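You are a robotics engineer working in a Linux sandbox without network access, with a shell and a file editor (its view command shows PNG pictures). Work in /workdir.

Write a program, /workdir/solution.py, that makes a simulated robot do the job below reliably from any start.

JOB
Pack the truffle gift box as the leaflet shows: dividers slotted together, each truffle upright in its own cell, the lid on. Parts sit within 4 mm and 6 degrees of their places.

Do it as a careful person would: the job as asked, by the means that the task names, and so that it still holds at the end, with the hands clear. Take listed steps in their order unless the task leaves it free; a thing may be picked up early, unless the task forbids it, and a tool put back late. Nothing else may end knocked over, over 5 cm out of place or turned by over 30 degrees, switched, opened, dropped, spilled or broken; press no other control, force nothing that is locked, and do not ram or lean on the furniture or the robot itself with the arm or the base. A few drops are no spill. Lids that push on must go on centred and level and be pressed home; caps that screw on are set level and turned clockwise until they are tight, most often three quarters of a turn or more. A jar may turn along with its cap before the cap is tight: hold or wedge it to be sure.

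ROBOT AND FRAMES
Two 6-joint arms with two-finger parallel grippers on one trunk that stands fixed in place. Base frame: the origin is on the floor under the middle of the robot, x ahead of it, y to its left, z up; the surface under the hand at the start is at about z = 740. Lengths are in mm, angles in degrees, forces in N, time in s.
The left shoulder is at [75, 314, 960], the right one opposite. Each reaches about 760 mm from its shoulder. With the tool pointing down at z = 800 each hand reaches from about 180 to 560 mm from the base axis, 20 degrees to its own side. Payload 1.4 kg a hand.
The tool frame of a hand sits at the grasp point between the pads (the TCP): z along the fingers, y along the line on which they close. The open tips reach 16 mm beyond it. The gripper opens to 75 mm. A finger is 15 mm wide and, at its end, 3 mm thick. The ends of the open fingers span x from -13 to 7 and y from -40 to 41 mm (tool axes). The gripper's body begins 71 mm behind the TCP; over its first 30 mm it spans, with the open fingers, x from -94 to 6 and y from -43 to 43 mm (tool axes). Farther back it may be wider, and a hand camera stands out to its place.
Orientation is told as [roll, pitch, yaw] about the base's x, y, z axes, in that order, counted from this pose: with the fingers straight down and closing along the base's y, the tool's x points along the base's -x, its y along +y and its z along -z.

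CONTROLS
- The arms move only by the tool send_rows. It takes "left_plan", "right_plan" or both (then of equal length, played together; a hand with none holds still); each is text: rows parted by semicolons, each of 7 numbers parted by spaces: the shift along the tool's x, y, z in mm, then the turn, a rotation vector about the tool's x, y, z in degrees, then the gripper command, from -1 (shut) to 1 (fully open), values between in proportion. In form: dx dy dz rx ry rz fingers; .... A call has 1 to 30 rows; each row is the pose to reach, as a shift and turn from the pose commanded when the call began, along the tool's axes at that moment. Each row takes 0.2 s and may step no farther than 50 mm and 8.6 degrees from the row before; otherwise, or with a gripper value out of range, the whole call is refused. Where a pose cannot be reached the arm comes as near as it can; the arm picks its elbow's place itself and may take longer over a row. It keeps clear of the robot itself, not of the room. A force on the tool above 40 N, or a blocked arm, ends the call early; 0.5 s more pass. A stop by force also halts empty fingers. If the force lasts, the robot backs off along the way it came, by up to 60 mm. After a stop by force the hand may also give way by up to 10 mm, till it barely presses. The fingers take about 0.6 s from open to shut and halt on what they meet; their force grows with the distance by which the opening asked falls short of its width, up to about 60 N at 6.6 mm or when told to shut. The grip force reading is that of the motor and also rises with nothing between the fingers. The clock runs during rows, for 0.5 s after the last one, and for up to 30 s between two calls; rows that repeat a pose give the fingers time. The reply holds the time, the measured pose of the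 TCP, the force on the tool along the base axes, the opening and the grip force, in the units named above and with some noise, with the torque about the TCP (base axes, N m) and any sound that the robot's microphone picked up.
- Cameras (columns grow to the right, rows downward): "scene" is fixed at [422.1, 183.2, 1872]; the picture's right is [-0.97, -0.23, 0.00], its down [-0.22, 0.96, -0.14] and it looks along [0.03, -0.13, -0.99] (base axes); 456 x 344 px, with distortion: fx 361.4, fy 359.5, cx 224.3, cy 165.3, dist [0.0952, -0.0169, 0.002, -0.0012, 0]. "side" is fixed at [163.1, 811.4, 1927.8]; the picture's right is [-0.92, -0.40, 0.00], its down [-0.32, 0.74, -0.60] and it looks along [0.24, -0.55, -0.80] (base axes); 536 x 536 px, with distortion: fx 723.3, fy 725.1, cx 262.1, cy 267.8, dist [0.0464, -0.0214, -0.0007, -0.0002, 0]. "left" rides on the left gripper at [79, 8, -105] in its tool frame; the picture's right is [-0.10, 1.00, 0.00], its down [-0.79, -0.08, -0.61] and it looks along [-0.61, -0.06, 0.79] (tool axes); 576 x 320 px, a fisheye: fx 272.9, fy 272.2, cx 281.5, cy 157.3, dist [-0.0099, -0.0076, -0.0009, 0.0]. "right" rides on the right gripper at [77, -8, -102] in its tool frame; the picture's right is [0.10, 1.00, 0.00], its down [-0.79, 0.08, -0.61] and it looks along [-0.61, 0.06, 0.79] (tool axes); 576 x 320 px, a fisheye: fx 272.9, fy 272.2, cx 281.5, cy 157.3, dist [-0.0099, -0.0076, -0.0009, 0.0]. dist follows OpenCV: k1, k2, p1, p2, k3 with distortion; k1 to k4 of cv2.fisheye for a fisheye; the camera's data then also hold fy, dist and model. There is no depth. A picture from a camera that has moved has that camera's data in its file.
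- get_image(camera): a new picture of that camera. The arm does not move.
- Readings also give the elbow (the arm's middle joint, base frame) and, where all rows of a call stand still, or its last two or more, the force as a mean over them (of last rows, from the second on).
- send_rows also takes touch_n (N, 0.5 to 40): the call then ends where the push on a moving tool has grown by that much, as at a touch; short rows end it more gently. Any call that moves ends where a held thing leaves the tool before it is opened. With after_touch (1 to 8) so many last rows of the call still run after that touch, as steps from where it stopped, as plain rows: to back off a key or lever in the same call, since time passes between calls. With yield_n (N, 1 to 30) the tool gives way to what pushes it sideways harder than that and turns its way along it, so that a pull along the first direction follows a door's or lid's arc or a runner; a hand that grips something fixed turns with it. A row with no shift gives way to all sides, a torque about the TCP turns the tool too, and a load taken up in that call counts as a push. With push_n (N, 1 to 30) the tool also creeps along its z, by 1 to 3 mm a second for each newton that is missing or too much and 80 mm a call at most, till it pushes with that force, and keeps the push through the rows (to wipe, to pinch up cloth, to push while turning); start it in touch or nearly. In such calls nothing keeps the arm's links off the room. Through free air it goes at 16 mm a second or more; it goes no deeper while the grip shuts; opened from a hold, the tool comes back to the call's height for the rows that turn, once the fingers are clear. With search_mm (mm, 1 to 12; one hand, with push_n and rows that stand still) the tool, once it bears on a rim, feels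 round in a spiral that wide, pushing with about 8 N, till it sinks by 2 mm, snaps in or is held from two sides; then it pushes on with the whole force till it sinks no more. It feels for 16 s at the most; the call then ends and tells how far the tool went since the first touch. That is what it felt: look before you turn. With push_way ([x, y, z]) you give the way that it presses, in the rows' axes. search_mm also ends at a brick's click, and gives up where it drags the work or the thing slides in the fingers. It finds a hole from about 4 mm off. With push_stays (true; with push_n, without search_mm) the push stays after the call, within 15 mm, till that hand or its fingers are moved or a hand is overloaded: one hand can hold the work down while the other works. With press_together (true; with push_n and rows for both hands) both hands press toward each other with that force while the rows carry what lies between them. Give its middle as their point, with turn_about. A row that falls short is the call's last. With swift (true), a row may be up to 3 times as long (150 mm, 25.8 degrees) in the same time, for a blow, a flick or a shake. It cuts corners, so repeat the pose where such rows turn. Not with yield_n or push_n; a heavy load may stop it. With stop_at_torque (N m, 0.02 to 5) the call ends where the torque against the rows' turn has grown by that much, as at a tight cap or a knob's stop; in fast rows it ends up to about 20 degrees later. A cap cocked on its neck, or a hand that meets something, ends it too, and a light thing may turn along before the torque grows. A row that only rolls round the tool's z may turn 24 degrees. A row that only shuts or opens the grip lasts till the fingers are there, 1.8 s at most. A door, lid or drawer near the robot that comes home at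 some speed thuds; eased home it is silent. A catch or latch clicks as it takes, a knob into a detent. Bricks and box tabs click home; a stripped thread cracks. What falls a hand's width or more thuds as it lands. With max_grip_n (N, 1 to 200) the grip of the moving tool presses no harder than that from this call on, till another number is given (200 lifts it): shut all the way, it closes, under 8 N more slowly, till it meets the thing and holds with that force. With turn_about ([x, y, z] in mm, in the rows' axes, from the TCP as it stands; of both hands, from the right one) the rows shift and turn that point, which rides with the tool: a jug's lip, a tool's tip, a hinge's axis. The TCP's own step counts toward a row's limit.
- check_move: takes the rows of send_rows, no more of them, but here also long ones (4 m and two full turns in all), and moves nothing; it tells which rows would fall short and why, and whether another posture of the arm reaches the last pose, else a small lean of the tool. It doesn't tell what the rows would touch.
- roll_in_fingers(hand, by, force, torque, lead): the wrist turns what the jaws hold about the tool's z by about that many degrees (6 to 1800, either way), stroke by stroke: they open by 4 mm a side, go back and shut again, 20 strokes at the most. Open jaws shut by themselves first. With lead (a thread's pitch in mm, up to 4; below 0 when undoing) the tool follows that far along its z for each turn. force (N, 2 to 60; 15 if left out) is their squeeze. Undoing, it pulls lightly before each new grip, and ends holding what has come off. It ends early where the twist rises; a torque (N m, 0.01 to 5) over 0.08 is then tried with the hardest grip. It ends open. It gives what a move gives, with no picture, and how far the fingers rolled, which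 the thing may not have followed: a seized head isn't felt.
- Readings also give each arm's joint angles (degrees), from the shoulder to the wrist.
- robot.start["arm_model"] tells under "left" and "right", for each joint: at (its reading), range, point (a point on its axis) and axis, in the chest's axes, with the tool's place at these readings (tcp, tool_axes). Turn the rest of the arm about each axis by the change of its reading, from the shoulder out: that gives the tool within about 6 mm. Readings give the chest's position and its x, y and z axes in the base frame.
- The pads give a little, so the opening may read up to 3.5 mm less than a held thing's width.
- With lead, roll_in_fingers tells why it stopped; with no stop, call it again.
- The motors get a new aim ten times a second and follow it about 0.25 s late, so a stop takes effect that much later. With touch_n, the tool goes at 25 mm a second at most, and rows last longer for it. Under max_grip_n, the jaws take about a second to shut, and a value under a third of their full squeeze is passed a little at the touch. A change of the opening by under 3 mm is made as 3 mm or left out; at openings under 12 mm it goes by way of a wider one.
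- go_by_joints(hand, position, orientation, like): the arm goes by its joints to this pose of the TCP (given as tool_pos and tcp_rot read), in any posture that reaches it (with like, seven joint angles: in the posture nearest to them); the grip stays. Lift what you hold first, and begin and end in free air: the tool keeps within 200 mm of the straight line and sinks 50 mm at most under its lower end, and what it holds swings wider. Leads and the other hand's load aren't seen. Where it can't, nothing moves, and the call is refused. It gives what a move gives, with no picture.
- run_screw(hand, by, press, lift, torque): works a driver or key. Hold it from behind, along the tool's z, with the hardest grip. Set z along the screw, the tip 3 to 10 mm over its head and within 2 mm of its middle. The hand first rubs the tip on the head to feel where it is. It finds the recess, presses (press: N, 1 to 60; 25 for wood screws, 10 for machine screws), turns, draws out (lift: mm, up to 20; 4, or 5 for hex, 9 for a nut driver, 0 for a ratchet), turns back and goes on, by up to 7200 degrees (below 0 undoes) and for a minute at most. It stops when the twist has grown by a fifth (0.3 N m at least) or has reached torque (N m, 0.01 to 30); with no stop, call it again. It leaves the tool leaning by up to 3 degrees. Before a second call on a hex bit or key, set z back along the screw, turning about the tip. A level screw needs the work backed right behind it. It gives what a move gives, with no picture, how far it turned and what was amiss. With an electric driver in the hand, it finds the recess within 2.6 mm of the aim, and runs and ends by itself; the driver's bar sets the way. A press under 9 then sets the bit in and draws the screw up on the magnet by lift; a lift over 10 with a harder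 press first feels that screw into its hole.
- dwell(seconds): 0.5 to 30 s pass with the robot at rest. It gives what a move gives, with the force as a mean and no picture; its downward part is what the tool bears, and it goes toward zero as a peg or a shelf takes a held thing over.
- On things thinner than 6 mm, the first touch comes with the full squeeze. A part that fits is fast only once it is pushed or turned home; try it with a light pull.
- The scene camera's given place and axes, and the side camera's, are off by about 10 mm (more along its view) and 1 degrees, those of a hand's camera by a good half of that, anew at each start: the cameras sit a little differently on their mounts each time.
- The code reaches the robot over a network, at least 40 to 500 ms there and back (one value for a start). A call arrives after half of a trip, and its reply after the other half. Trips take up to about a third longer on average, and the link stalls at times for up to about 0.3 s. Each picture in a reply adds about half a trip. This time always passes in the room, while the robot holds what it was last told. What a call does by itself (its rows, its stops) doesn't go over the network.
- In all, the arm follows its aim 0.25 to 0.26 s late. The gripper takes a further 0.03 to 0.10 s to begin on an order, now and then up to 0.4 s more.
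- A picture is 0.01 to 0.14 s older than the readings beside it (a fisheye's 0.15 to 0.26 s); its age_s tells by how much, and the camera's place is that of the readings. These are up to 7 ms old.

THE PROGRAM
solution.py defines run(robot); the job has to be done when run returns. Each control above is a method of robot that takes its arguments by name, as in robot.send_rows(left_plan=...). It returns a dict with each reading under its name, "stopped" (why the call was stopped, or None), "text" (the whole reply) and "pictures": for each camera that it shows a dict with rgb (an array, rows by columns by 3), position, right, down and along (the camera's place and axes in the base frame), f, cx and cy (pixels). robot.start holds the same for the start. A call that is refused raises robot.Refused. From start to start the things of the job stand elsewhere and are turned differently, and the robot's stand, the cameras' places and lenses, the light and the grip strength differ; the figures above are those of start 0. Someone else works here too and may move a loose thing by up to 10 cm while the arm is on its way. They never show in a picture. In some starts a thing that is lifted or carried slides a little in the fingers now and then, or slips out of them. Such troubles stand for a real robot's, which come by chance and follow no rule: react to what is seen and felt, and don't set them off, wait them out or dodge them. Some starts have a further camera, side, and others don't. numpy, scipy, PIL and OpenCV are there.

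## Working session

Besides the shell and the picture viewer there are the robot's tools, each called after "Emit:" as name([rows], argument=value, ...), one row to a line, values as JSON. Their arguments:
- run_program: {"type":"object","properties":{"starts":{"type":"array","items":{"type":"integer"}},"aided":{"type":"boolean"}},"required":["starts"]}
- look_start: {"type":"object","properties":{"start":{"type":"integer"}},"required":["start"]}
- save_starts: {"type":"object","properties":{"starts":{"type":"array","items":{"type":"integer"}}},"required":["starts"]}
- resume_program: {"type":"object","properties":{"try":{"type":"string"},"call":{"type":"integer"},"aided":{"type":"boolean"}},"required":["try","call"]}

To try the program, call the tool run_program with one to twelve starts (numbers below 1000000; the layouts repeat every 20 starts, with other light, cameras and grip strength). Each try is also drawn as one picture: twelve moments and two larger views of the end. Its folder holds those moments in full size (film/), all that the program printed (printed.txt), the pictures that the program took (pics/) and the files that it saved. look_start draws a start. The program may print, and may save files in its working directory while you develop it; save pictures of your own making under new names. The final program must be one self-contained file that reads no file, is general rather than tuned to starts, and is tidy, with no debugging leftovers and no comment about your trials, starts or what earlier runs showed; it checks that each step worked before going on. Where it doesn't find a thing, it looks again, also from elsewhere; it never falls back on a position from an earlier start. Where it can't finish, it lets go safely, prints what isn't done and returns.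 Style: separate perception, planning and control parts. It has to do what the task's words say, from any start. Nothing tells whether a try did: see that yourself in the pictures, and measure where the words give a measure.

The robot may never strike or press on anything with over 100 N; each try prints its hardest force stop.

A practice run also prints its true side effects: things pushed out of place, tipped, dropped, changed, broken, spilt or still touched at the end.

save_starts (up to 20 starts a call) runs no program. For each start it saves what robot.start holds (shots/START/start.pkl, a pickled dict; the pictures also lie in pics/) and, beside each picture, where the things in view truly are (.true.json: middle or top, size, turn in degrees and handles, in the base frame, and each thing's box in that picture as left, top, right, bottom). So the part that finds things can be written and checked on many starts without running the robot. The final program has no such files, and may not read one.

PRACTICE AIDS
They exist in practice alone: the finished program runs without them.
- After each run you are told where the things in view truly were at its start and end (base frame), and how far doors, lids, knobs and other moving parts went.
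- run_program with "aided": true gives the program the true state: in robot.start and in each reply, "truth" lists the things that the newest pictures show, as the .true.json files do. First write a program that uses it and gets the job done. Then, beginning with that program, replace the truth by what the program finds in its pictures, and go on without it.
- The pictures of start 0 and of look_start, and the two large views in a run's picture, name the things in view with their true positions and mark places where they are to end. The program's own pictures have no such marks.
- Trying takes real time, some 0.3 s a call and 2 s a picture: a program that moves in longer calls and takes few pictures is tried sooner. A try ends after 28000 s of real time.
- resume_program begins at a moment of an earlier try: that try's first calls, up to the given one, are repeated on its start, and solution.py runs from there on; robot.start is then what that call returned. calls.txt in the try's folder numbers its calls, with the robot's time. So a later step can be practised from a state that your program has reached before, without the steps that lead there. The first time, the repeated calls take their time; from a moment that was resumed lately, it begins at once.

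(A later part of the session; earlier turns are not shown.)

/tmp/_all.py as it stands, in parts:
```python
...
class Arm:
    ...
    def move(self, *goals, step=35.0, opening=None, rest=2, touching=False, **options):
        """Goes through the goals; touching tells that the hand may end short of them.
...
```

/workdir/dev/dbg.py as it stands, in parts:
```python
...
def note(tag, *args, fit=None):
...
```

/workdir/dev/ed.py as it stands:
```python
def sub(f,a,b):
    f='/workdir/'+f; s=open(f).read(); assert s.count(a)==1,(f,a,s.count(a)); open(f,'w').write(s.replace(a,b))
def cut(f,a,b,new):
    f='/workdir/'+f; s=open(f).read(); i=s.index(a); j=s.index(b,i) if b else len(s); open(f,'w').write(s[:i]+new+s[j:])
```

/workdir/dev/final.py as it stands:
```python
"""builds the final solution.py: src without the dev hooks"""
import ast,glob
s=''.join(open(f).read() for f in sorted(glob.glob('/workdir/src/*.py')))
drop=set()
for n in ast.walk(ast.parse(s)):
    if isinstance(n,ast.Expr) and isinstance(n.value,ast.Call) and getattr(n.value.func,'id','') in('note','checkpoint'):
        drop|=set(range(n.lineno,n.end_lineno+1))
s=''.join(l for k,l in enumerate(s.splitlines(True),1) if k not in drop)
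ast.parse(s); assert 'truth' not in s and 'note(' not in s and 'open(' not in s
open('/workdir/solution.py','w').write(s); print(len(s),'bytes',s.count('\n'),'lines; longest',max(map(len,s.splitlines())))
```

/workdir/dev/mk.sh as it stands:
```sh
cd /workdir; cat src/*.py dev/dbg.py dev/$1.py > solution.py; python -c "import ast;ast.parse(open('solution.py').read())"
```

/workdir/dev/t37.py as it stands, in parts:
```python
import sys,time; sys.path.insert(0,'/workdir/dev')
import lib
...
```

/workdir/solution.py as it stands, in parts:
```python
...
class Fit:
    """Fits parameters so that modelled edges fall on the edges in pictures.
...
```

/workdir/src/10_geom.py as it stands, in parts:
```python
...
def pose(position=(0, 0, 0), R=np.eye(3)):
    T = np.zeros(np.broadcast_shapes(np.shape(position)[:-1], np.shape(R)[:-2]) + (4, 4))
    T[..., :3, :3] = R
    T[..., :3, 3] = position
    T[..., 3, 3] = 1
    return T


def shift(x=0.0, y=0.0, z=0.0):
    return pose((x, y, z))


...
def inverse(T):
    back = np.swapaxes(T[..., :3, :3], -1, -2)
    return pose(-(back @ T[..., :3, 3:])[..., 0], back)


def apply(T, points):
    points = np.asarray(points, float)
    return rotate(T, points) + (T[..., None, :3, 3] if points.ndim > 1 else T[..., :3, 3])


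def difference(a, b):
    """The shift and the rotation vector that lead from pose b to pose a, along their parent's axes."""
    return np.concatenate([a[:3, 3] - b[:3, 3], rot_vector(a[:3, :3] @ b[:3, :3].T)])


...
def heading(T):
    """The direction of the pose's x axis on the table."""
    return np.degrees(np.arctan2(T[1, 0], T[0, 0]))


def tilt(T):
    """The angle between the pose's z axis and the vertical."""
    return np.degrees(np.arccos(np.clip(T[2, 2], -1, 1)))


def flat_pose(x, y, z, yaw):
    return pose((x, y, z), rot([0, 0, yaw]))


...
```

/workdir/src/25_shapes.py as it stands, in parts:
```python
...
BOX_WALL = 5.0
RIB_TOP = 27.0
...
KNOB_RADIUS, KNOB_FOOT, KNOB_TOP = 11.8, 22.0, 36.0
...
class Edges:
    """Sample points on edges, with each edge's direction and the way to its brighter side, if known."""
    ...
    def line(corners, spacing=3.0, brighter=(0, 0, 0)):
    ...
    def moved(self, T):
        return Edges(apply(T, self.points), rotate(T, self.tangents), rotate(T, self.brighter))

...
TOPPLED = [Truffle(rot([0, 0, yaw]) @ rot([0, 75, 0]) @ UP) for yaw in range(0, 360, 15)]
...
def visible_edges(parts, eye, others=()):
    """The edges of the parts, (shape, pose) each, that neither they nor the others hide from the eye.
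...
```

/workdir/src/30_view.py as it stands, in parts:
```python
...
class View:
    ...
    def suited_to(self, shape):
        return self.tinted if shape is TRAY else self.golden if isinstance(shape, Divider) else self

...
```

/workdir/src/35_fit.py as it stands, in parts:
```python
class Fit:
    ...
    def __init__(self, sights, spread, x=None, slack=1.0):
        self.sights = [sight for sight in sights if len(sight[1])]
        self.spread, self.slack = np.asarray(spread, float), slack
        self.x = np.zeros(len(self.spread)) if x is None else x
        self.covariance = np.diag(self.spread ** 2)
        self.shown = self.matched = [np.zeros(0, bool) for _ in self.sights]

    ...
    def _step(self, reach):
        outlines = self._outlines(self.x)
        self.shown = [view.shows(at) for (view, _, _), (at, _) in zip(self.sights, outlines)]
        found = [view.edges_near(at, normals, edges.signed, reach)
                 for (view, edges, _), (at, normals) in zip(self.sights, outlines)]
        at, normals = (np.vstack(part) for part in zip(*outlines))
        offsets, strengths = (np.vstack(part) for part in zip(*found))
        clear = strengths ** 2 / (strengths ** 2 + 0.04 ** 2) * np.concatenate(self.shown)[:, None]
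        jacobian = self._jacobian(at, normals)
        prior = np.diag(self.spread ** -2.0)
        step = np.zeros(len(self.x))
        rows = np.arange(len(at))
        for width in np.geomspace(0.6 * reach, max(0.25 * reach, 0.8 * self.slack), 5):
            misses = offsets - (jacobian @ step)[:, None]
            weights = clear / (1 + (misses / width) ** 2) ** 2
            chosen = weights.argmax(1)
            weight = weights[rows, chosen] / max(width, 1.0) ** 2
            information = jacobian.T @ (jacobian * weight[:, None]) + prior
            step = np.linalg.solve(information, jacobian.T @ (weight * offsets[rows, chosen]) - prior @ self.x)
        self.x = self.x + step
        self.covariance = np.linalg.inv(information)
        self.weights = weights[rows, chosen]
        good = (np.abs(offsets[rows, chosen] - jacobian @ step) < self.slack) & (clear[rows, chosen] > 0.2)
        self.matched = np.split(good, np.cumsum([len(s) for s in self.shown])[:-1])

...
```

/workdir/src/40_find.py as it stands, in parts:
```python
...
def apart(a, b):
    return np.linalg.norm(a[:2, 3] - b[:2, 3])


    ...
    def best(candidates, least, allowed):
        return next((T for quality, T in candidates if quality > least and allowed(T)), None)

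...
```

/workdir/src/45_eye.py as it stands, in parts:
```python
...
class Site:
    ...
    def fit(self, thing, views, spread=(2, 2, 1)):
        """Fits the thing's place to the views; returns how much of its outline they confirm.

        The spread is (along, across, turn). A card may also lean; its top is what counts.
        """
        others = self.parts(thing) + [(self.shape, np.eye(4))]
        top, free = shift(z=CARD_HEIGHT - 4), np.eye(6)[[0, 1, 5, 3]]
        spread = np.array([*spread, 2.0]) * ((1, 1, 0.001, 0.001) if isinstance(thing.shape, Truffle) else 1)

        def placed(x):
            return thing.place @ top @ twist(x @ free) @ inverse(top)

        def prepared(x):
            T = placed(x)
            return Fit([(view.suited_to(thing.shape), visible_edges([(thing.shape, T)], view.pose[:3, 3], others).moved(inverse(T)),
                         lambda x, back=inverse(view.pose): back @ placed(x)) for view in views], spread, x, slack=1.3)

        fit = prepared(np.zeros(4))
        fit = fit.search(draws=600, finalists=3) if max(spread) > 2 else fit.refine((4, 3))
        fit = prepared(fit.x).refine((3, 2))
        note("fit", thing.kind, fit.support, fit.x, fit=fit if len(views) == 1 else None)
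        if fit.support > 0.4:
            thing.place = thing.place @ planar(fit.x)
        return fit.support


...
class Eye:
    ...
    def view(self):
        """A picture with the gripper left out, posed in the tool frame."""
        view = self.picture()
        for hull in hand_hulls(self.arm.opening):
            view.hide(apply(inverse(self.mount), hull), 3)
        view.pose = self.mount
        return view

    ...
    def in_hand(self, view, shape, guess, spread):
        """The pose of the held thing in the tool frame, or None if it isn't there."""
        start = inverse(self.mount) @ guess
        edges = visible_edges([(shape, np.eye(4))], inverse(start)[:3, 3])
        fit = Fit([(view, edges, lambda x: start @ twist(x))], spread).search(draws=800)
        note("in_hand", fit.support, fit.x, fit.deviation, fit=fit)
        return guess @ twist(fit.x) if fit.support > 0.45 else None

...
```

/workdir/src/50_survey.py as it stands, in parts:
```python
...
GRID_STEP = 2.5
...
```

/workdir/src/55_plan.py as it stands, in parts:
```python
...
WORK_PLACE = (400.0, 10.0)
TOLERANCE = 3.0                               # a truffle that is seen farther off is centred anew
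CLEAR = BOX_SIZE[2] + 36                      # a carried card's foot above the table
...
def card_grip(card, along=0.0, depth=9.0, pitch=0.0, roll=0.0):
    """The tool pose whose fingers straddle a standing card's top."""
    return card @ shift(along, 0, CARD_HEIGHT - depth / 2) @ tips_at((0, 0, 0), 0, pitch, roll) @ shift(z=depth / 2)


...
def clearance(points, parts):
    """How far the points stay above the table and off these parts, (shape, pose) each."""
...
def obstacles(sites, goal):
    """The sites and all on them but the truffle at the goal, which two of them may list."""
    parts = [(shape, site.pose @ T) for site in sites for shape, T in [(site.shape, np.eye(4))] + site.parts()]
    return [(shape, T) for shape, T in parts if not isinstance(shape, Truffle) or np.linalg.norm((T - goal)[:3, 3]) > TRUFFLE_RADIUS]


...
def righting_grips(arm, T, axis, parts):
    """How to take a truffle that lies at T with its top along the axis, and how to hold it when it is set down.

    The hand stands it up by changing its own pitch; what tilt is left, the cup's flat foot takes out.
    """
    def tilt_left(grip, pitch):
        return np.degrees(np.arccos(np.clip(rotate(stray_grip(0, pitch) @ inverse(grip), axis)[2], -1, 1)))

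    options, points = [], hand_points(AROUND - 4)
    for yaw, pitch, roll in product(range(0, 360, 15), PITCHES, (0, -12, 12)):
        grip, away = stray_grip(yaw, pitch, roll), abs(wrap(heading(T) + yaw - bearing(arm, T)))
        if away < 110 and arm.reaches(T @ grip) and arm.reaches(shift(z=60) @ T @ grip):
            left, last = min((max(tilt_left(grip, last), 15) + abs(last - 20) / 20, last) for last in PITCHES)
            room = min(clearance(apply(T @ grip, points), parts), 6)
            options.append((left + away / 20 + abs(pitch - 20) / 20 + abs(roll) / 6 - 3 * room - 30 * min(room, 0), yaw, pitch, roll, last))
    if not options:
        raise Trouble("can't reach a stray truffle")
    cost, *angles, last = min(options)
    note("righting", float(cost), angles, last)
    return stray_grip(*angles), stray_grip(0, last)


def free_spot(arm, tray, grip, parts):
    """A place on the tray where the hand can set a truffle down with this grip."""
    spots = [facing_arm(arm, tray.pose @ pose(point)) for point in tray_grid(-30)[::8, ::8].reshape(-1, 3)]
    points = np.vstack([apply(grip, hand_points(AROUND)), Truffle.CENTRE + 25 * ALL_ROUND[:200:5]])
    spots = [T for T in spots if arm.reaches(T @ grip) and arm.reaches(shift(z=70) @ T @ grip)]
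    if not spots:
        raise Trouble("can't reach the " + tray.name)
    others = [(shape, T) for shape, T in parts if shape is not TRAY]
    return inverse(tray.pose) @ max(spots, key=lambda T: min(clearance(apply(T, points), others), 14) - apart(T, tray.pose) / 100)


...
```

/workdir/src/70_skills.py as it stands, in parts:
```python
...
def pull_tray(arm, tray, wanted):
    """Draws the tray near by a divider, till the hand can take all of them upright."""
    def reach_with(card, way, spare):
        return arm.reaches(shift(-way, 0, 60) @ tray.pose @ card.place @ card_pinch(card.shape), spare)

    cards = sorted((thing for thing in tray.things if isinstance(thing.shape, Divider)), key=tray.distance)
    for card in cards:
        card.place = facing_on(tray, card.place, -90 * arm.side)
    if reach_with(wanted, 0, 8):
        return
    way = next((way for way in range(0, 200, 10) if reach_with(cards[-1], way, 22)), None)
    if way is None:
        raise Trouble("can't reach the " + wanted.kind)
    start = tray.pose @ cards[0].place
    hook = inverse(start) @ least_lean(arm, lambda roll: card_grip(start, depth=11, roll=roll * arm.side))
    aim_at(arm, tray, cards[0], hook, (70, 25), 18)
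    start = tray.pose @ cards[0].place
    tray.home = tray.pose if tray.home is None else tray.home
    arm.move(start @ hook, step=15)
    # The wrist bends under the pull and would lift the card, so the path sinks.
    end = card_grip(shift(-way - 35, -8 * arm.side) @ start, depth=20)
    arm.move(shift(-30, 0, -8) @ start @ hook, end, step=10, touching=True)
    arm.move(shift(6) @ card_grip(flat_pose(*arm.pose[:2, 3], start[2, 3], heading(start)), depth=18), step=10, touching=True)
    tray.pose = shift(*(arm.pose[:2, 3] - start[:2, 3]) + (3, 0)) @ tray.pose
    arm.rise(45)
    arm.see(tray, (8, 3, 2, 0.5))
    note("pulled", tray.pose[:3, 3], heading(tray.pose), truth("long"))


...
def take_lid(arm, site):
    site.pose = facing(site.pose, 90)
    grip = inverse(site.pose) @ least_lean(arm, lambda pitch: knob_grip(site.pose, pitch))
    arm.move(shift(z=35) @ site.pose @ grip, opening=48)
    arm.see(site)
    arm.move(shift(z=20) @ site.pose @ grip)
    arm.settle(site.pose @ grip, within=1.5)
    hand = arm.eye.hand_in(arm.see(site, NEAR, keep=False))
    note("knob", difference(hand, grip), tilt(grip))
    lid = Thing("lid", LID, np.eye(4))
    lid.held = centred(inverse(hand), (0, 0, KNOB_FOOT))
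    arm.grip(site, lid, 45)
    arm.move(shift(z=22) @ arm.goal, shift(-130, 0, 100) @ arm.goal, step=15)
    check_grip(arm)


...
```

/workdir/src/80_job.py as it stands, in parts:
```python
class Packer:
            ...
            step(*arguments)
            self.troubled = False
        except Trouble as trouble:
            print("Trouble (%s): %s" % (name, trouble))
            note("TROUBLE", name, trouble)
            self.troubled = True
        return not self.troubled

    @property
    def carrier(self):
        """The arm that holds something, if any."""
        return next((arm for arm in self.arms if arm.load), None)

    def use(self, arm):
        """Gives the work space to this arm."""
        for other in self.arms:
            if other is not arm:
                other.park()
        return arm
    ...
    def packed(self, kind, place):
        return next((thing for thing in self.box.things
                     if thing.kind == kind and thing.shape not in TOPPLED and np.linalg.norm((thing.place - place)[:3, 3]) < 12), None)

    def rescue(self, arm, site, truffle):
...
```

```bash
cd /workdir; rm -rf old/src_034; cp -r src old/src_034; cat > /tmp/e.py <<'EOF'
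import sys; sys.path.insert(0,'/workdir/dev')
from ed import *
cut('src/10_geom.py','def tilt(T):','def flat_pose','')
sub('src/70_skills.py','note("knob", difference(hand, grip), tilt(grip))','note("knob", difference(hand, grip))')
sub('src/35_fit.py','        self.covariance = np.diag(self.spread ** 2)\n','')
sub('src/35_fit.py','        self.covariance = np.linalg.inv(information)\n','')
cut('src/35_fit.py','\n    @property\n    def deviation',None,'')
sub('src/45_eye.py','fit.x, fit.deviation, fit=fit','fit.x, fit=fit')
sub('src/55_plan.py','    cost, *angles, last = min(options)\n    note("righting", float(cost), angles, last)','    _, *angles, last = min(options)\n    note("righting", min(options))')
sub('src/55_plan.py','TOLERANCE = 3.0 ','TOLERANCE = 2.6 ')
sub('src/55_plan.py','''    return [(shape, T) for shape, T in parts if not isinstance(shape, Truffle) or np''','''    return [(shape, T) for shape, T in parts
            if not isinstance(shape, Truffle) or np''')
sub('src/55_plan.py','''            options.append((left + away / 20 + abs(pitch - 20) / 20 + abs(roll) / 6 - 3 * room - 30 * min(room, 0), yaw, pitch, roll, last))
''','''            cost = left + away / 20 + abs(pitch - 20) / 20 + abs(roll) / 6 - 3 * room - 30 * min(room, 0)
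            options.append((cost, yaw, pitch, roll, last))
''')
sub('src/55_plan.py','''    return inverse(tray.pose) @ max(spots, key=lambda T: min(clearance(apply(T, points), others), 14) - apart(T, tray.pose) / 100)
''','''    roomiest = max(spots, key=lambda T: min(clearance(apply(T, points), others), 14) - apart(T, tray.pose) / 100)
    return inverse(tray.pose) @ roomiest
''')
sub('src/70_skills.py','''    arm.move(shift(6) @ card_grip(flat_pose(*arm.pose[:2, 3], start[2, 3], heading(start)), depth=18), step=10, touching=True)
''','''    slack = shift(6) @ card_grip(flat_pose(*arm.pose[:2, 3], start[2, 3], heading(start)), depth=18)
    arm.move(slack, step=10, touching=True)
''')
sub('src/80_job.py','''        return next((thing for thing in self.box.things
                     if thing.kind == kind and thing.shape not in TOPPLED and np.linalg.norm((thing.place - place)[:3, 3]) < 12), None)
''','''        upright = [thing for thing in self.box.things if thing.kind == kind and thing.shape not in TOPPLED]
        return next((thing for thing in upright if np.linalg.norm((thing.place - place)[:3, 3]) < 12), None)
''')
EOF
python /tmp/e.py; sed -n 112,118p src/25_shapes.py; echo ..; sed -n 124,130p src/25_shapes.py; echo ..;  sed -n 166,170p src/25_shapes.py; echo ..; sed -n 140,146p src/30_view.py; echo ..; sed -n 44,49p src/40_find.py; echo ..; sed -n 60,68p src/45_eye.py; echo ..; sed -n 6,9p src/50_survey.py; sed -n 21,24p src/50_survey.py; tail -5 src/35_fit.py; grep -n "tilt(\|deviation\|covariance" dev/*.py | cut -c1-120
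```

```text
        edges = (Edges.rectangle(x, y, z) + Edges.rectangle(u, v, z, -1) + Edges.rectangle(u, v, BOX_WALL, 0, 5)
                 + Edges.rectangle(x, y, 0, 1, 4) + uprights(x, y, 0, z) + uprights(u, v, BOX_WALL, z))
        for end in (u - 3, 3 - u):
            for middle in (CELL / 2, -CELL / 2):
                for side in (1, -1):
                    edges += Edges.line([(end, middle + 1.6 * side, h) for h in (BOX_WALL + 2, RIB_TOP - 3)], 3, (0, side, 0))
        super().__init__(edges, [((-x, -y, 0), (x, -v, z)), ((-x, v, 0), (x, y, z)), ((-x, -y, 0), (-u, y, z)),
..
        self.half = length / 2
        y, top = CARD_THICKNESS / 2, CARD_HEIGHT
        whole = [(-self.half, self.half)]
        self.stretches = stops = np.sort([*whole[0]] + [slot + side for slot in slots for side in (-2.5, 2.5)]).reshape(-1, 2)
        self.tops = sum((Edges.line([(a, 0, top), (b, 0, top)]) for a, b in (stops if slots_up else whole)), Edges())
        self.feet = sum((Edges.line([(a, 0, 0), (b, 0, 0)]) for a, b in (whole if slots_up else stops)), Edges())
        super().__init__(Edges(), [block(self.half, y, 0, top)])
..

    def outline(self, eye):
        across = unit(np.cross(eye, UP)) * KNOB_RADIUS
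        return sum((Edges.line([side * across + (0, 0, z) for z in (KNOB_FOOT, KNOB_TOP - 3)], 2) for side in (1, -1)), self.edges)

..
            angles = np.arange(self.BINS, dtype=np.float32) * np.float32(2 * np.pi / self.BINS)
            self._responses[0] = strength * np.exp(16 * (np.cos(direction - angles[:, None, None]) - 1))
        maps = self._responses[0]
        if blur > 3:
            maps = np.maximum.reduce([maps[:, i:i + self.height - 1:2, j:j + self.width - 1:2] for i in (0, 1) for j in (0, 1)])
            maps, blur = np.pad(maps, ((0, 0), (0, 1), (0, 1))), blur // 2
        disc = cv2.getStructuringElement(cv2.MORPH_ELLIPSE, (2 * (blur // 2) + 1,) * 2)
..
    trays = find_from_afar(view, TRAY, TABLE_Z)
    lid = best(find_from_afar(view, LID, TABLE_Z + TRAY_SIZE[2]), 0.55, lambda T: True)
    found = {"left": best(trays, 0.55, lambda T: T[1, 3] > 100), "right": best(trays, 0.55, lambda T: T[1, 3] < -100), "lid": lid}
    found["box"] = best(find_from_afar(view, BOX, TABLE_Z), 0.22,
                        lambda T: all(other is None or apart(T, other) > 130 for other in found.values()))
    return found
..
        def placed(x):
            return thing.place @ top @ twist(x @ free) @ inverse(top)

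        def prepared(x):
            T = placed(x)
            return Fit([(view.suited_to(thing.shape), visible_edges([(thing.shape, T)], view.pose[:3, 3], others).moved(inverse(T)),
                         lambda x, back=inverse(view.pose): back @ placed(x)) for view in views], spread, x, slack=1.3)

        fit = prepared(np.zeros(4))
..
# Colours against the trays' grey, as the logarithms of red over green, blue over green, and green.
MATERIALS = {"carob": (0.3, -0.18, -0.7), "coconut": (0.03, -0.05, 0.1), "raspberry": (0.6, 0.16, -0.5),
             "cup": (0.15, -0.13, -1.4), "pale wood": (0.17, -0.26, -0.3), "wood": (0.25, -0.45, -0.4), "gold": (0.25, -1.0, -0.5)}
CUP = list(MATERIALS).index("cup")

def level_grid(half_length, half_width, z):
    return np.stack(np.meshgrid(*(np.arange(-half, half, GRID_STEP) for half in (half_length, half_width)), [z]), -1)[:, :, 0]


    @property
    def quality(self):
        """How clear and close the matched edges are, over all modelled ones, 0 to 1."""
        return self.weights.mean() if self.sights else 0.0
dev/fing2.py:32:f.refine((5,4,3,2,2));g=G+f.x[:18];print(g.reshape(-1,3),f.deviation[:18],f.support,np.median(abs(f.miss
dev/fing2.py:33:X=f.x[18:].reshape(-1,6);print(X[:8],X.mean(0),X.std(0),X[::2].mean(0),X[1::2].mean(0));print(f.deviatio
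dev/g1.py:18:    print(i,round(f.support,2),'world err',Tt[:3,3]-T[:3,3],rot_vector(Tt[:3,:3]@T[:3,:3].T),'tool',x0[3:],
dev/g4.py:26:    print(i,round(f.support,2),'world err',Tt[:3,3]-T[:3,3],rot_vector(Tt[:3,:3]@T[:3,:3].T),'tool',x0[3:],
dev/g5.py:27:print(p0+f.x[:5],f.deviation[:5],f.support)
dev/g6.py:17:    print(i,round(f.support,2),'world err',Tt[:3,3]-T[:3,3],rot_vector(Tt[:3,:3]@T[:3,:3].T),f.deviation)
dev/g7.py:38:    p=p+f.x[:14];print(dict(zip(names,p.round(1).tolist())),f.deviation[:14],f.support)
dev/shapes0.py:42:        M[h],f=calibrate(h,vs[:5]);print(h,f.x,f.support,f.deviation)
dev/t14.py:10:            print(e['n'],x0,round(f.support,2),f.x+[x0,0,0,0,0,0],f.deviation[:1],end=' | ')
dev/t24.py:16:        print('  %3d off %5.2f yaw %5.2f | inhand y %5.2f yaw %5.2f (sup %.2f n %d dev %s) | descent dx %5
dev/t6.py:19:        D=R@inverse(twist(x));OUT[s,e['n']]=dict(h=h,D=D,R=R,M=M,sup=f.support,dev=f.deviation)
dev/t6.py:20:        print(s,e['n'],h,round(f.support,2),difference(D,R),f.deviation,flush=True)
dev/t9.py:22:    f=ShapeFit(views,place,[4,4,1,3,3,3]);f.sights=[(v,e,None) for v,e in zip(views,place(f.x))];f.refine((
```

```bash
cd /workdir; cat > /tmp/e.py <<'EOF'
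import sys; sys.path.insert(0,'/workdir/dev')
from ed import *
sub('src/25_shapes.py','''                    edges += Edges.line([(end, middle + 1.6 * side, h) for h in (BOX_WALL + 2, RIB_TOP - 3)], 3, (0, side, 0))
''','''                    rib = [(end, middle + 1.6 * side, h) for h in (BOX_WALL + 2, RIB_TOP - 3)]
                    edges += Edges.line(rib, 3, (0, side, 0))
''')
sub('src/25_shapes.py','''        self.stretches = stops = np.sort([*whole[0]] + [slot + side for slot in slots for side in (-2.5, 2.5)]).reshape(-1, 2)
''','''        slot_sides = [slot + side for slot in slots for side in (-2.5, 2.5)]
        self.stretches = stops = np.sort([*whole[0]] + slot_sides).reshape(-1, 2)
''')
sub('src/25_shapes.py','''        return sum((Edges.line([side * across + (0, 0, z) for z in (KNOB_FOOT, KNOB_TOP - 3)], 2) for side in (1, -1)), self.edges)
''','''        sides = [Edges.line([side * across + (0, 0, z) for z in (KNOB_FOOT, KNOB_TOP - 3)], 2) for side in (1, -1)]
        return sum(sides, self.edges)
''')
sub('src/30_view.py','''            maps = np.maximum.reduce([maps[:, i:i + self.height - 1:2, j:j + self.width - 1:2] for i in (0, 1) for j in (0, 1)])
            maps, blur = np.pad(maps, ((0, 0), (0, 1), (0, 1))), blur // 2
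''','''            quarters = [maps[:, i:i + self.height - 1:2, j:j + self.width - 1:2] for i in (0, 1) for j in (0, 1)]
            maps, blur = np.pad(np.maximum.reduce(quarters), ((0, 0), (0, 1), (0, 1))), blur // 2
''')
sub('src/40_find.py','''    found = {"left": best(trays, 0.55, lambda T: T[1, 3] > 100), "right": best(trays, 0.55, lambda T: T[1, 3] < -100), "lid": lid}
''','''    found = {"left": best(trays, 0.55, lambda T: T[1, 3] > 100),
             "right": best(trays, 0.55, lambda T: T[1, 3] < -100), "lid": lid}
''')
sub('src/45_eye.py','''            T = placed(x)
            return Fit([(view.suited_to(thing.shape), visible_edges([(thing.shape, T)], view.pose[:3, 3], others).moved(inverse(T)),
                         lambda x, back=inverse(view.pose): back @ placed(x)) for view in views], spread, x, slack=1.3)
''','''            T = placed(x)
            sights = [(view.suited_to(thing.shape),
                       visible_edges([(thing.shape, T)], view.pose[:3, 3], others).moved(inverse(T)),
                       lambda x, back=inverse(view.pose): back @ placed(x)) for view in views]
            return Fit(sights, spread, x, slack=1.3)
''')
sub('src/50_survey.py','''             "cup": (0.15, -0.13, -1.4), "pale wood": (0.17, -0.26, -0.3), "wood": (0.25, -0.45, -0.4), "gold": (0.25, -1.0, -0.5)}
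''','''             "cup": (0.15, -0.13, -1.4), "pale wood": (0.17, -0.26, -0.3), "wood": (0.25, -0.45, -0.4),
             "gold": (0.25, -1.0, -0.5)}
''')
sub('src/50_survey.py','''    return np.stack(np.meshgrid(*(np.arange(-half, half, GRID_STEP) for half in (half_length, half_width)), [z]), -1)[:, :, 0]
''','''    steps = [np.arange(-half, half, GRID_STEP) for half in (half_length, half_width)]
    return np.stack(np.meshgrid(*steps, [z]), -1)[:, :, 0]
''')
EOF
python /tmp/e.py; python dev/final.py; python dev/names.py solution.py; cat src/10_geom.py | head -20; cat dev/e8.py
```

```text
98510 bytes 2195 lines; longest 125
undefined []
unused ['run']
unused members []
import copy
from contextlib import suppress
from functools import cached_property
from itertools import product

import cv2
import numpy as np
from scipy.optimize import least_squares
from scipy.spatial.transform import Rotation


# ======================================================================
# Geometry: poses are 4 x 4 matrices, lengths mm, angles degrees
# ======================================================================

UP = np.array([0.0, 0.0, 1.0])
FINGERS_DOWN = np.diag([-1.0, 1.0, -1.0])
JOINT_AXES = np.eye(3)[[2, 1, 1, 1, 0, 2]]




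def main(robot):
    if robot.start['t'] > 1:
        job = restore(robot)
    else:
        job = Packer(robot); watch({a.hand: a.eye for a in job.arms})
    undone = job.work()
    job.withdraw()
    if undone: print('Not done from', undone[0], len(undone))
```

```bash
cd /workdir; cat src/45_eye.py src/40_find.py
```

```text
class Thing:
    """A loose part; place is its pose on the site where it stands, held that in the tool frame."""

    def __init__(self, kind, shape, place):
        self.kind, self.shape, self.place = kind, shape, place
        self.held = self.source = None


class Site:
    """A tray, the box or the lid, with the things that stand on or in it."""

    def __init__(self, name, shape):
        self.name, self.shape, self.things = name, shape, []
        self.pose = self.last_seen = self.home = None

    def take_hint(self, found):
        """Takes a rough new pose, unless it only confirms the old one or lies farther off than anything gets pushed."""
        if self.pose is None:
            self.pose = found
        elif self.shape is not LID and self.last_seen is not None and apart(self.last_seen, found) > 160:
            return
        elif apart(self.pose, found) > 25 or abs(wrap(heading(self.pose) - heading(found), 180)) > 6:
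            self.pose = facing(found, heading(self.pose))

    def distance(self, thing):
        """How far ahead of the robot the thing stands."""
        return (self.pose @ thing.place)[0, 3]

    def parts(self, without=None):
        return [(thing.shape, thing.place) for thing in self.things if thing is not without]

    @property
    def truffles(self):
        return [thing for thing in self.things if isinstance(thing.shape, Truffle)]

    def hides(self, points, eye, without=None):
        return np.any([shape.hides(apply(inverse(T), points), apply(inverse(T), eye))
                       for shape, T in [(self.shape, np.eye(4))] + self.parts(without)], 0)

    def sights(self, view, eye, placer, others):
        """The edges by which the site is found. Loose cards only hide others: their places are less sure."""
        parts, sights = [(self.shape, np.eye(4))] + self.parts(), []
        for channel in {view.suited_to(shape): None for shape, _ in parts if not isinstance(shape, Divider)}:
            own = [part for part in parts if view.suited_to(part[0]) is channel]
            rest = [part for part in parts if view.suited_to(part[0]) is not channel]
            sights.append((channel, visible_edges(own, eye, rest + list(others)), placer))
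        return sights

    def fit(self, thing, views, spread=(2, 2, 1)):
        """Fits the thing's place to the views; returns how much of its outline they confirm.

        The spread is (along, across, turn). A card may also lean; its top is what counts.
        """
        others = self.parts(thing) + [(self.shape, np.eye(4))]
        top, free = shift(z=CARD_HEIGHT - 4), np.eye(6)[[0, 1, 5, 3]]
        spread = np.array([*spread, 2.0]) * ((1, 1, 0.001, 0.001) if isinstance(thing.shape, Truffle) else 1)

        def placed(x):
            return thing.place @ top @ twist(x @ free) @ inverse(top)

        def prepared(x):
            T = placed(x)
            sights = [(view.suited_to(thing.shape),
                       visible_edges([(thing.shape, T)], view.pose[:3, 3], others).moved(inverse(T)),
                       lambda x, back=inverse(view.pose): back @ placed(x)) for view in views]
            return Fit(sights, spread, x, slack=1.3)

        fit = prepared(np.zeros(4))
        fit = fit.search(draws=600, finalists=3) if max(spread) > 2 else fit.refine((4, 3))
        fit = prepared(fit.x).refine((3, 2))
        note("fit", thing.kind, fit.support, fit.x, fit=fit if len(views) == 1 else None)
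        if fit.support > 0.4:
            thing.place = thing.place @ planar(fit.x)
        return fit.support


# How far a look may correct (the site's shift, its turn, the hand's height, its lean).
NEAR, FAR, UNKNOWN = (4, 1.5, 2.5, 0.7), (35, 10, 4, 1), (18, 4, 5, 3.5)


class Eye:
    """The camera on one hand. What it sees of a site also corrects that hand's height and lean."""

    def __init__(self, robot, arm):
        self.robot, self.arm = robot, arm
        self.mount = self.told_mount = inverse(arm.read_pose) @ View(robot.start["pictures"][arm.hand]).pose
        self.grey = None

    def picture(self):
        view = View(self.robot.get_image(camera=self.arm.hand)["pictures"][self.arm.hand])
        self.arm.read_pose = view.pose @ inverse(self.told_mount)
        return view

    def fit_mount(self, shots):
        """Finds how the camera sits from pictures of the fingers, (view, opening) each."""
        back = inverse(self.mount)
        fit = Fit([(view, finger_edges(opening), lambda x: twist(x) @ back) for view, opening in shots],
                  (4, 4, 8, 0.6, 0.6, 0.6)).search()
        note("mount", self.arm.hand, fit.support, fit.x)
        if fit.support > 0.7:
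            self.mount = inverse(twist(fit.x) @ back)
        return fit.support > 0.7

    def view(self):
        """A picture with the gripper left out, posed in the tool frame."""
        view = self.picture()
        for hull in hand_hulls(self.arm.opening):
            view.hide(apply(inverse(self.mount), hull), 3)
        view.pose = self.mount
        return view

    def look(self, site, spreads=(NEAR, FAR), covers=(), keep=True, least=0.42):
        """Takes a picture and finds the site in it; returns the view, posed in the site's frame, or None.

        covers lists what else hides a part of the site, as (shape, pose in the site's frame).
        A hand that presses on something is bent: then don't keep the corrections.
        """
        view = self.view()
        hand, back, start, load = self.arm.pose, inverse(self.mount), site.pose, self.arm.load

        def change(x):
            return x[..., 3:] @ np.eye(6)[[2, 3, 4]]

        def placer(x):
            return back @ inverse(displaced(hand, change(x))) @ start @ planar(x)

        def prepared(x, spread):
            camera = inverse(placer(x))
            others = list(covers) + ([(load.shape, camera @ back @ load.held)] if load else [])
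            return Fit(site.sights(view, camera[:3, 3], placer, others), np.array(spread)[[0, 0, 1, 2, 3, 3]],
                       x, slack=1.75 if site.shape is TRAY else 1.0)

        best = None
        for spread in spreads:
            x = prepared(np.zeros(6), spread).search(draws=int(np.clip(250 * spread[0], 800, 9000))).x
            fit = prepared(x, spread).refine((3, 2))
            if best is None or fit.support > best.support + 0.03:
                best = fit
            if best.support > 0.7 and np.all(np.abs(best.x) < 2.2 * best.spread):
                break
        note("locate", self.arm.hand, site.name, best.support, best.x, fit=best)
        if best.support < least:
            return None
        view.pose = inverse(placer(best.x))
        if self.grey is None and site.shape is TRAY:
            self.grey = tray_colour(view)
        view.grey = view.grey if self.grey is None else self.grey
        if keep:
            site.pose = site.last_seen = start @ planar(best.x)
            self.arm.correct(change(best.x))
        return view

    def hand_in(self, view):
        """The tool's pose in the frame that the view is posed in."""
        return view.pose @ inverse(self.mount)

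    def in_hand(self, view, shape, guess, spread):
        """The pose of the held thing in the tool frame, or None if it isn't there."""
        start = inverse(self.mount) @ guess
        edges = visible_edges([(shape, np.eye(4))], inverse(start)[:3, 3])
        fit = Fit([(view, edges, lambda x: start @ twist(x))], spread).search(draws=800)
        note("in_hand", fit.support, fit.x, fit=fit)
        return guess @ twist(fit.x) if fit.support > 0.45 else None

    def card_in_hand(self, view, shape, guess):
        """The same for a card, which shows edge on: where its gold ends tells how it lies lengthwise."""
        offsets, width = np.arange(-16, 20, 0.25), 12
        line = apply(inverse(self.mount) @ guess, np.outer(offsets - shape.half, (1, 0, 0)))
        at = view.pixels(line)
        gold = np.convolve(view.golden.colours(at)[:, 0] - DULL, np.ones(width) / width, "same")
        rise = (np.roll(gold, -width // 2) - np.roll(gold, width // 2)) * view.shows(at)
        end = width + rise[width:-width].argmax()
        note("card", offsets[end], rise[end], np.median(gold[end:]))
        level = np.median(gold[end:])
        if level < 15:
            return None
        return guess @ shift(offsets[end]) if rise[end] > 0.55 * level else guess

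    def learn(self, site, sightings):
        """Fits the arm's errors to sightings of the site: (pose read, the site's pose in the tool frame) each."""
        arm, start = self.arm, site.pose

        def misfit(x):
            arm.set_errors(x[:3], x[3:6])
            hands = [arm.true_pose(read) for read, _ in sightings]
            seen = [start @ planar(x[6:]) @ inverse(relative) for _, relative in sightings]
            drift = np.mean([hand[:3, 3] - read[:3, 3] for hand, (read, _) in zip(hands, sightings)], 0)
            return np.concatenate([difference(a, b) / (1, 1, 1.5, 0.3, 0.3, 0.3) for a, b in zip(hands, seen)]
                                  + [x[:3] / 4, drift / (1, 1, 10)])

        x = least_squares(misfit, np.zeros(9), x_scale=(1, 1, 1, 3, 3, 3, 3, 3, 1), ftol=1e-4).x
        worst = np.abs(misfit(x)).max()
        note("learn", arm.hand, x, float(worst))
        site.pose = start @ planar(x[6:])
        return worst < 4


def sweep(view, shape, z, xs, ys, yaws, count):
    """The level poses on a grid where the shape's outline agrees best with the picture."""
    back = inverse(view.pose)
    edges = visible_edges([(shape, np.eye(4))], np.array([0.3, 0.2, view.pose[2, 3] - z]))
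    edges = edges[::max(1, len(edges) // 70)]
    places = np.stack(np.meshgrid(xs, ys, [z]), -1).reshape(-1, 3)
    scores = []
    for yaw in yaws:
        T = back @ pose(places, rot([0, 0, yaw]))
        at, normals = view.outline(apply(T, edges.points), rotate(T, edges.tangents))
        scores.append(view.edge_response(at, normals, edges.signed, 4).mean(-1))
    scores, found = np.array(scores), []
    for _ in range(count):
        i, k = np.unravel_index(scores.argmax(), scores.shape)
        found.append(flat_pose(*places[k], yaws[i]))
        near = np.linalg.norm(places - places[k], axis=1) < 25
        scores[np.ix_(np.abs(wrap(yaws - yaws[i], 180)) < 20, near)] = -1
    return found


def find_from_afar(view, shape, z):
    """Likely poses of a large thing in a fixed camera's picture, as (quality, pose), the best first."""
    view = view.suited_to(shape)
    back, found = inverse(view.pose), []
    for guess in sweep(view, shape, z, np.arange(280, 760, 12.0), np.arange(-540, 541, 12.0), np.arange(-90, 90, 7.5), 16):
        edges = visible_edges([(shape, np.eye(4))], apply(inverse(guess), view.pose[:3, 3]))
        fit = Fit([(view, edges, lambda x: back @ guess @ planar(x) @ pose(x[..., 3:] * (0, 0, 1)))], (8, 8, 5, 10))
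        fit.refine((4, 3, 2, 1.5))
        found.append((fit.quality, guess @ planar(fit.x)))
    return sorted(found, key=lambda item: -item[0])


def apart(a, b):
    return np.linalg.norm(a[:2, 3] - b[:2, 3])


def overview(view):
    """The poses of the box, the lid and the left and right tray; None for what doesn't show."""
    def best(candidates, least, allowed):
        return next((T for quality, T in candidates if quality > least and allowed(T)), None)

    trays = find_from_afar(view, TRAY, TABLE_Z)
    lid = best(find_from_afar(view, LID, TABLE_Z + TRAY_SIZE[2]), 0.55, lambda T: True)
    found = {"left": best(trays, 0.55, lambda T: T[1, 3] > 100),
             "right": best(trays, 0.55, lambda T: T[1, 3] < -100), "lid": lid}
    found["box"] = best(find_from_afar(view, BOX, TABLE_Z), 0.22,
                        lambda T: all(other is None or apart(T, other) > 130 for other in found.values()))
    return found
```

```bash
cd /workdir; sed -n 80,130p dev/dbg.py; sh dev/mk.sh e8
```

```text
    steps, job.steps = job.steps, len(job.steps)
    P(open('cp_%s.pkl' % name, 'wb')).dump((STATE['n'], job)); job.steps = steps; note('checkpoint', name, 'call', STATE['n'])
    open('cp_%s.key' % name, 'w').write(repr(robot.last['left_tool_pos'] + robot.last['right_tool_pos']))


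def restore(robot, path=None):
    import glob
    if path is None:
        here = np.array(list(robot.start['left_tool_pos']) + list(robot.start['right_tool_pos']))
        keys = sorted(glob.glob('/workdir/runs/*/cp_*.key'), reverse=True)
        path = min(keys, key=lambda k: round(np.abs(np.array(eval(open(k).read())) - here).max(), 2))[:-3] + 'pkl'
    print('resumed', path)
    class U(pickle.Unpickler):
        def persistent_load(s, k): return robot if k == 'robot' else robot.start if k == 'reply' else globals()[k]
    STATE['n'], job = U(open(path, 'rb')).load(); watch({a.hand: a.eye for a in job.arms})
    job.steps = job.plan()[-job.steps:]; job.troubled = False
    return job


def truth(name, near=None):
    ts = [t for t in STATE['truth'] or [] if name in t['name']]
    if near is not None: ts = sorted(ts, key=lambda t: np.hypot(*(near[:2, 3] - t['centre'][:2])))[:1]
    return [(*[int(v) for v in t['centre']], int(t['yaw']), t['tilt']) for t in ts]


def report(site):
    print('site', site.pose[:3, 3], round(heading(site.pose), 1), [(t.kind[:5], *np.round((site.pose @ t.place)[:2, 3]).astype(int).tolist()) for t in site.things])
```

Emit:
run_program(starts=[1015,1008,1001,1002,1003])

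```text
start 1015: the program ran to its end; ended at 1133 s after 679 calls; force stops 0; side effects: none; picture: runs/035_start1015/film.png
truly, at the start (base frame, mm): gift box middle [576.0, 33.0, 759.0], turned -86.0 degrees; long divider middle [658.0, 350.0, 759.0], turned -90.0 degrees; long divider middle [698.0, 350.0, 759.0], turned -90.0 degrees; short divider middle [448.0, -275.0, 759.0], turned -90.0 degrees; short divider middle [483.0, -275.0, 759.0], turned -90.0 degrees; short divider middle [518.0, -275.0, 759.0], turned -90.0 degrees; carob truffle middle [468.0, 437.0, 763.0], turned -90.0 degrees; carob truffle middle [468.0, 379.0, 763.0], turned -90.0 degrees; carob truffle middle [468.0, 321.0, 763.0], turned -90.0 degrees; carob truffle middle [468.0, 263.0, 763.0], turned -90.0 degrees; coconut truffle middle [528.0, 437.0, 763.0], turned -90.0 degrees; coconut truffle middle [528.0, 379.0, 763.0], turned -90.0 degrees; coconut truffle middle [528.0, 321.0, 763.0], turned -90.0 degrees; coconut truffle middle [528.0, 263.0, 763.0], turned -90.0 degrees; raspberry truffle middle [588.0, 437.0, 763.0], turned -90.0 degrees; raspberry truffle middle [588.0, 379.0, 763.0], turned -90.0 degrees
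truly, at the end (base frame, mm): gift box middle [415.0, 16.0, 759.0], turned -87.0 degrees; long divider middle [436.0, 18.0, 756.0], turned -87.0 degrees; long divider middle [395.0, 16.0, 756.0], turned -87.0 degrees; short divider middle [415.0, 17.0, 756.0], turned -178.0 degrees; short divider middle [418.0, -25.0, 756.0], turned -176.0 degrees; short divider middle [413.0, 59.0, 756.0], turned -177.0 degrees; carob truffle middle [453.0, 83.0, 760.0], turned -114.0 degrees; carob truffle middle [462.0, -44.0, 760.0], turned -105.0 degrees; carob truffle middle [379.0, -49.0, 760.0], turned -93.0 degrees; carob truffle middle [372.0, 78.0, 760.0], turned -80.0 degrees; coconut truffle middle [373.0, 35.0, 760.0], turned -106.0 degrees; coconut truffle middle [458.0, -2.0, 760.0], turned -101.0 degrees; coconut truffle middle [412.0, 79.0, 760.0], turned 179.0 degrees; coconut truffle middle [420.0, -48.0, 760.0], turned -171.0 degrees; raspberry truffle middle [374.0, -6.0, 760.0], turned -106.0 degrees; raspberry truffle middle [456.0, 41.0, 760.0], turned -99.0 degrees
Trouble (place a carob truffle): can't find a carob
Trouble (place a carob truffle): can't find a carob
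Trouble (place a carob truffle): can't find a carob
Trouble (place a carob truffle): can't find a carob
Trouble (check the truffles): a truffle is missing from its cell

start 1008: the program ran to its end; ended at 1096 s after 597 calls; force stops 0; side effects: none; picture: runs/035_start1008/film.png
truly, at the start (base frame, mm): gift box middle [546.0, 52.0, 759.0], turned -80.0 degrees; long divider middle [653.0, 345.0, 759.0], turned -92.0 degrees; long divider middle [693.0, 344.0, 759.0], turned -92.0 degrees; short divider middle [448.0, -275.0, 759.0], turned -90.0 degrees; short divider middle [483.0, -275.0, 759.0], turned -90.0 degrees; short divider middle [518.0, -275.0, 759.0], turned -90.0 degrees; carob truffle middle [466.0, 438.0, 763.0], turned -92.0 degrees; carob truffle middle [464.0, 380.0, 763.0], turned -92.0 degrees; carob truffle middle [462.0, 322.0, 763.0], turned -92.0 degrees; carob truffle middle [461.0, 264.0, 763.0], turned -92.0 degrees; coconut truffle middle [526.0, 436.0, 763.0], turned -92.0 degrees; coconut truffle middle [524.0, 378.0, 763.0], turned -92.0 degrees; coconut truffle middle [522.0, 320.0, 763.0], turned -92.0 degrees; coconut truffle middle [521.0, 262.0, 763.0], turned -92.0 degrees; raspberry truffle middle [586.0, 434.0, 763.0], turned -92.0 degrees; raspberry truffle middle [584.0, 376.0, 763.0], turned -92.0 degrees
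truly, at the end (base frame, mm): gift box middle [410.0, 22.0, 759.0], turned -92.0 degrees; long divider middle [431.0, 21.0, 756.0], turned -92.0 degrees; long divider middle [389.0, 22.0, 756.0], turned -92.0 degrees; short divider middle [410.0, 22.0, 756.0], turned 177.0 degrees; short divider middle [409.0, -21.0, 756.0], turned 180.0 degrees; short divider middle [412.0, 64.0, 756.0], turned 179.0 degrees; carob truffle middle [371.0, 87.0, 760.0], turned -123.0 degrees; carob truffle middle [367.0, -40.0, 760.0], turned -111.0 degrees; carob truffle middle [453.0, 85.0, 760.0], turned -99.0 degrees; carob truffle middle [451.0, -43.0, 760.0], turned -88.0 degrees; coconut truffle middle [368.0, 43.0, 760.0], turned -112.0 degrees; coconut truffle middle [450.0, 0.0, 760.0], turned -108.0 degrees; coconut truffle middle [412.0, 84.0, 760.0], turned 171.0 degrees; coconut truffle middle [408.0, -43.0, 760.0], turned -179.0 degrees; raspberry truffle middle [368.0, 2.0, 760.0], turned -111.0 degrees; raspberry truffle middle [452.0, 41.0, 760.0], turned -106.0 degrees

start 1001: the program ran to its end; ended at 998 s after 539 calls; force stops 0; side effects: none; picture: runs/035_start1001/film.png
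truly, at the start (base frame, mm): gift box middle [564.0, -2.0, 759.0], turned -119.0 degrees; long divider middle [658.0, 350.0, 759.0], turned -90.0 degrees; long divider middle [698.0, 350.0, 759.0], turned -90.0 degrees; short divider middle [448.0, -275.0, 759.0], turned -90.0 degrees; short divider middle [483.0, -275.0, 759.0], turned -90.0 degrees; short divider middle [518.0, -275.0, 759.0], turned -90.0 degrees; carob truffle middle [468.0, 437.0, 763.0], turned -90.0 degrees; carob truffle middle [468.0, 379.0, 763.0], turned -90.0 degrees; carob truffle middle [468.0, 321.0, 763.0], turned -90.0 degrees; carob truffle middle [468.0, 263.0, 763.0], turned -90.0 degrees; coconut truffle middle [528.0, 437.0, 763.0], turned -90.0 degrees; coconut truffle middle [528.0, 379.0, 763.0], turned -90.0 degrees; coconut truffle middle [528.0, 321.0, 763.0], turned -90.0 degrees; coconut truffle middle [528.0, 263.0, 763.0], turned -90.0 degrees; raspberry truffle middle [588.0, 437.0, 763.0], turned -90.0 degrees; raspberry truffle middle [588.0, 379.0, 763.0], turned -90.0 degrees
truly, at the end (base frame, mm): gift box middle [408.0, 12.0, 759.0], turned -89.0 degrees; long divider middle [387.0, 12.0, 756.0], turned -89.0 degrees; long divider middle [429.0, 13.0, 756.0], turned -89.0 degrees; short divider middle [408.0, 13.0, 756.0], turned -179.0 degrees; short divider middle [407.0, 55.0, 756.0], turned -180.0 degrees; short divider middle [408.0, -30.0, 756.0], turned -178.0 degrees; carob truffle middle [450.0, -50.0, 760.0], turned -119.0 degrees; carob truffle middle [448.0, 76.0, 760.0], turned -108.0 degrees; carob truffle middle [368.0, -51.0, 760.0], turned -97.0 degrees; carob truffle middle [367.0, 75.0, 760.0], turned -85.0 degrees; coconut truffle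 middle [449.0, -7.0, 760.0], turned -114.0 degrees; coconut truffle middle [365.0, 33.0, 760.0], turned -104.0 degrees; coconut truffle middle [409.0, -50.0, 760.0], turned 174.0 degrees; coconut truffle middle [407.0, 74.0, 760.0], turned -175.0 degrees; raspberry truffle middle [449.0, 35.0, 760.0], turned -109.0 degrees; raspberry truffle middle [367.0, -10.0, 760.0], turned -103.0 degrees

start 1002: the program ran to its end; ended at 870 s after 602 calls; force stops 0; side effects: none; picture: runs/035_start1002/film.png
truly, at the start (base frame, mm): gift box middle [565.0, 20.0, 759.0], turned -83.0 degrees; long divider middle [658.0, 350.0, 759.0], turned -90.0 degrees; long divider middle [698.0, 350.0, 759.0], turned -90.0 degrees; short divider middle [448.0, -275.0, 759.0], turned -90.0 degrees; short divider middle [483.0, -275.0, 759.0], turned -90.0 degrees; short divider middle [518.0, -275.0, 759.0], turned -90.0 degrees; carob truffle middle [468.0, 437.0, 763.0], turned -90.0 degrees; carob truffle middle [468.0, 379.0, 763.0], turned -90.0 degrees; carob truffle middle [468.0, 321.0, 763.0], turned -90.0 degrees; carob truffle middle [468.0, 263.0, 763.0], turned -90.0 degrees; coconut truffle middle [528.0, 437.0, 763.0], turned -90.0 degrees; coconut truffle middle [528.0, 379.0, 763.0], turned -90.0 degrees; coconut truffle middle [528.0, 321.0, 763.0], turned -90.0 degrees; coconut truffle middle [528.0, 263.0, 763.0], turned -90.0 degrees; raspberry truffle middle [588.0, 437.0, 763.0], turned -90.0 degrees; raspberry truffle middle [588.0, 379.0, 763.0], turned -90.0 degrees
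truly, at the end (base frame, mm): gift box middle [414.0, 17.0, 759.0], turned -89.0 degrees; long divider middle [436.0, 18.0, 756.0], turned -89.0 degrees; long divider middle [394.0, 17.0, 756.0], turned -89.0 degrees; short divider middle [415.0, 17.0, 756.0], turned -180.0 degrees; short divider middle [416.0, -25.0, 756.0], turned -179.0 degrees; short divider middle [414.0, 60.0, 756.0], turned -179.0 degrees; carob truffle middle [373.0, 80.0, 760.0], turned -118.0 degrees; carob truffle middle [373.0, -46.0, 760.0], turned -107.0 degrees; carob truffle middle [455.0, 82.0, 760.0], turned -102.0 degrees; carob truffle middle [457.0, -45.0, 760.0], turned -83.0 degrees; coconut truffle middle [373.0, 38.0, 760.0], turned -113.0 degrees; coconut truffle middle [456.0, -3.0, 760.0], turned -105.0 degrees; coconut truffle middle [413.0, 79.0, 760.0], turned 175.0 degrees; coconut truffle middle [415.0, -47.0, 760.0], turned -174.0 degrees; raspberry truffle middle [371.0, -3.0, 760.0], turned -110.0 degrees; raspberry truffle middle [456.0, 39.0, 760.0], turned -103.0 degrees

start 1003: the program ran to its end; ended at 849 s after 531 calls; force stops 0; side effects: none; picture: runs/035_start1003/film.png
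truly, at the start (base frame, mm): gift box middle [548.0, 41.0, 759.0], turned -105.0 degrees; long divider middle [658.0, 350.0, 759.0], turned -90.0 degrees; long divider middle [698.0, 350.0, 759.0], turned -90.0 degrees; short divider middle [448.0, -275.0, 759.0], turned -90.0 degrees; short divider middle [483.0, -275.0, 759.0], turned -90.0 degrees; short divider middle [518.0, -275.0, 759.0], turned -90.0 degrees; carob truffle middle [468.0, 437.0, 763.0], turned -90.0 degrees; carob truffle middle [468.0, 379.0, 763.0], turned -90.0 degrees; carob truffle middle [468.0, 321.0, 763.0], turned -90.0 degrees; carob truffle middle [468.0, 263.0, 763.0], turned -90.0 degrees; coconut truffle middle [528.0, 437.0, 763.0], turned -90.0 degrees; coconut truffle middle [528.0, 379.0, 763.0], turned -90.0 degrees; coconut truffle middle [528.0, 321.0, 763.0], turned -90.0 degrees; coconut truffle middle [528.0, 263.0, 763.0], turned -90.0 degrees; raspberry truffle middle [588.0, 437.0, 763.0], turned -90.0 degrees; raspberry truffle middle [588.0, 379.0, 763.0], turned -90.0 degrees
truly, at the end (base frame, mm): gift box middle [413.0, 14.0, 759.0], turned -88.0 degrees; long divider middle [392.0, 14.0, 756.0], turned -88.0 degrees; long divider middle [434.0, 16.0, 756.0], turned -88.0 degrees; short divider middle [413.0, 15.0, 756.0], turned -178.0 degrees; short divider middle [411.0, 57.0, 756.0], turned -177.0 degrees; short divider middle [415.0, -28.0, 756.0], turned -178.0 degrees; carob truffle middle [457.0, -47.0, 760.0], turned -118.0 degrees; carob truffle middle [453.0, 79.0, 760.0], turned -106.0 degrees; carob truffle middle [375.0, -48.0, 760.0], turned -98.0 degrees; carob truffle middle [370.0, 77.0, 760.0], turned -84.0 degrees; coconut truffle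 middle [454.0, -4.0, 760.0], turned -107.0 degrees; coconut truffle middle [370.0, 34.0, 760.0], turned -104.0 degrees; coconut truffle middle [415.0, -47.0, 760.0], turned 175.0 degrees; coconut truffle middle [411.0, 77.0, 760.0], turned -174.0 degrees; raspberry truffle middle [453.0, 39.0, 760.0], turned -109.0 degrees; raspberry truffle middle [373.0, -8.0, 760.0], turned -102.0 degrees
```

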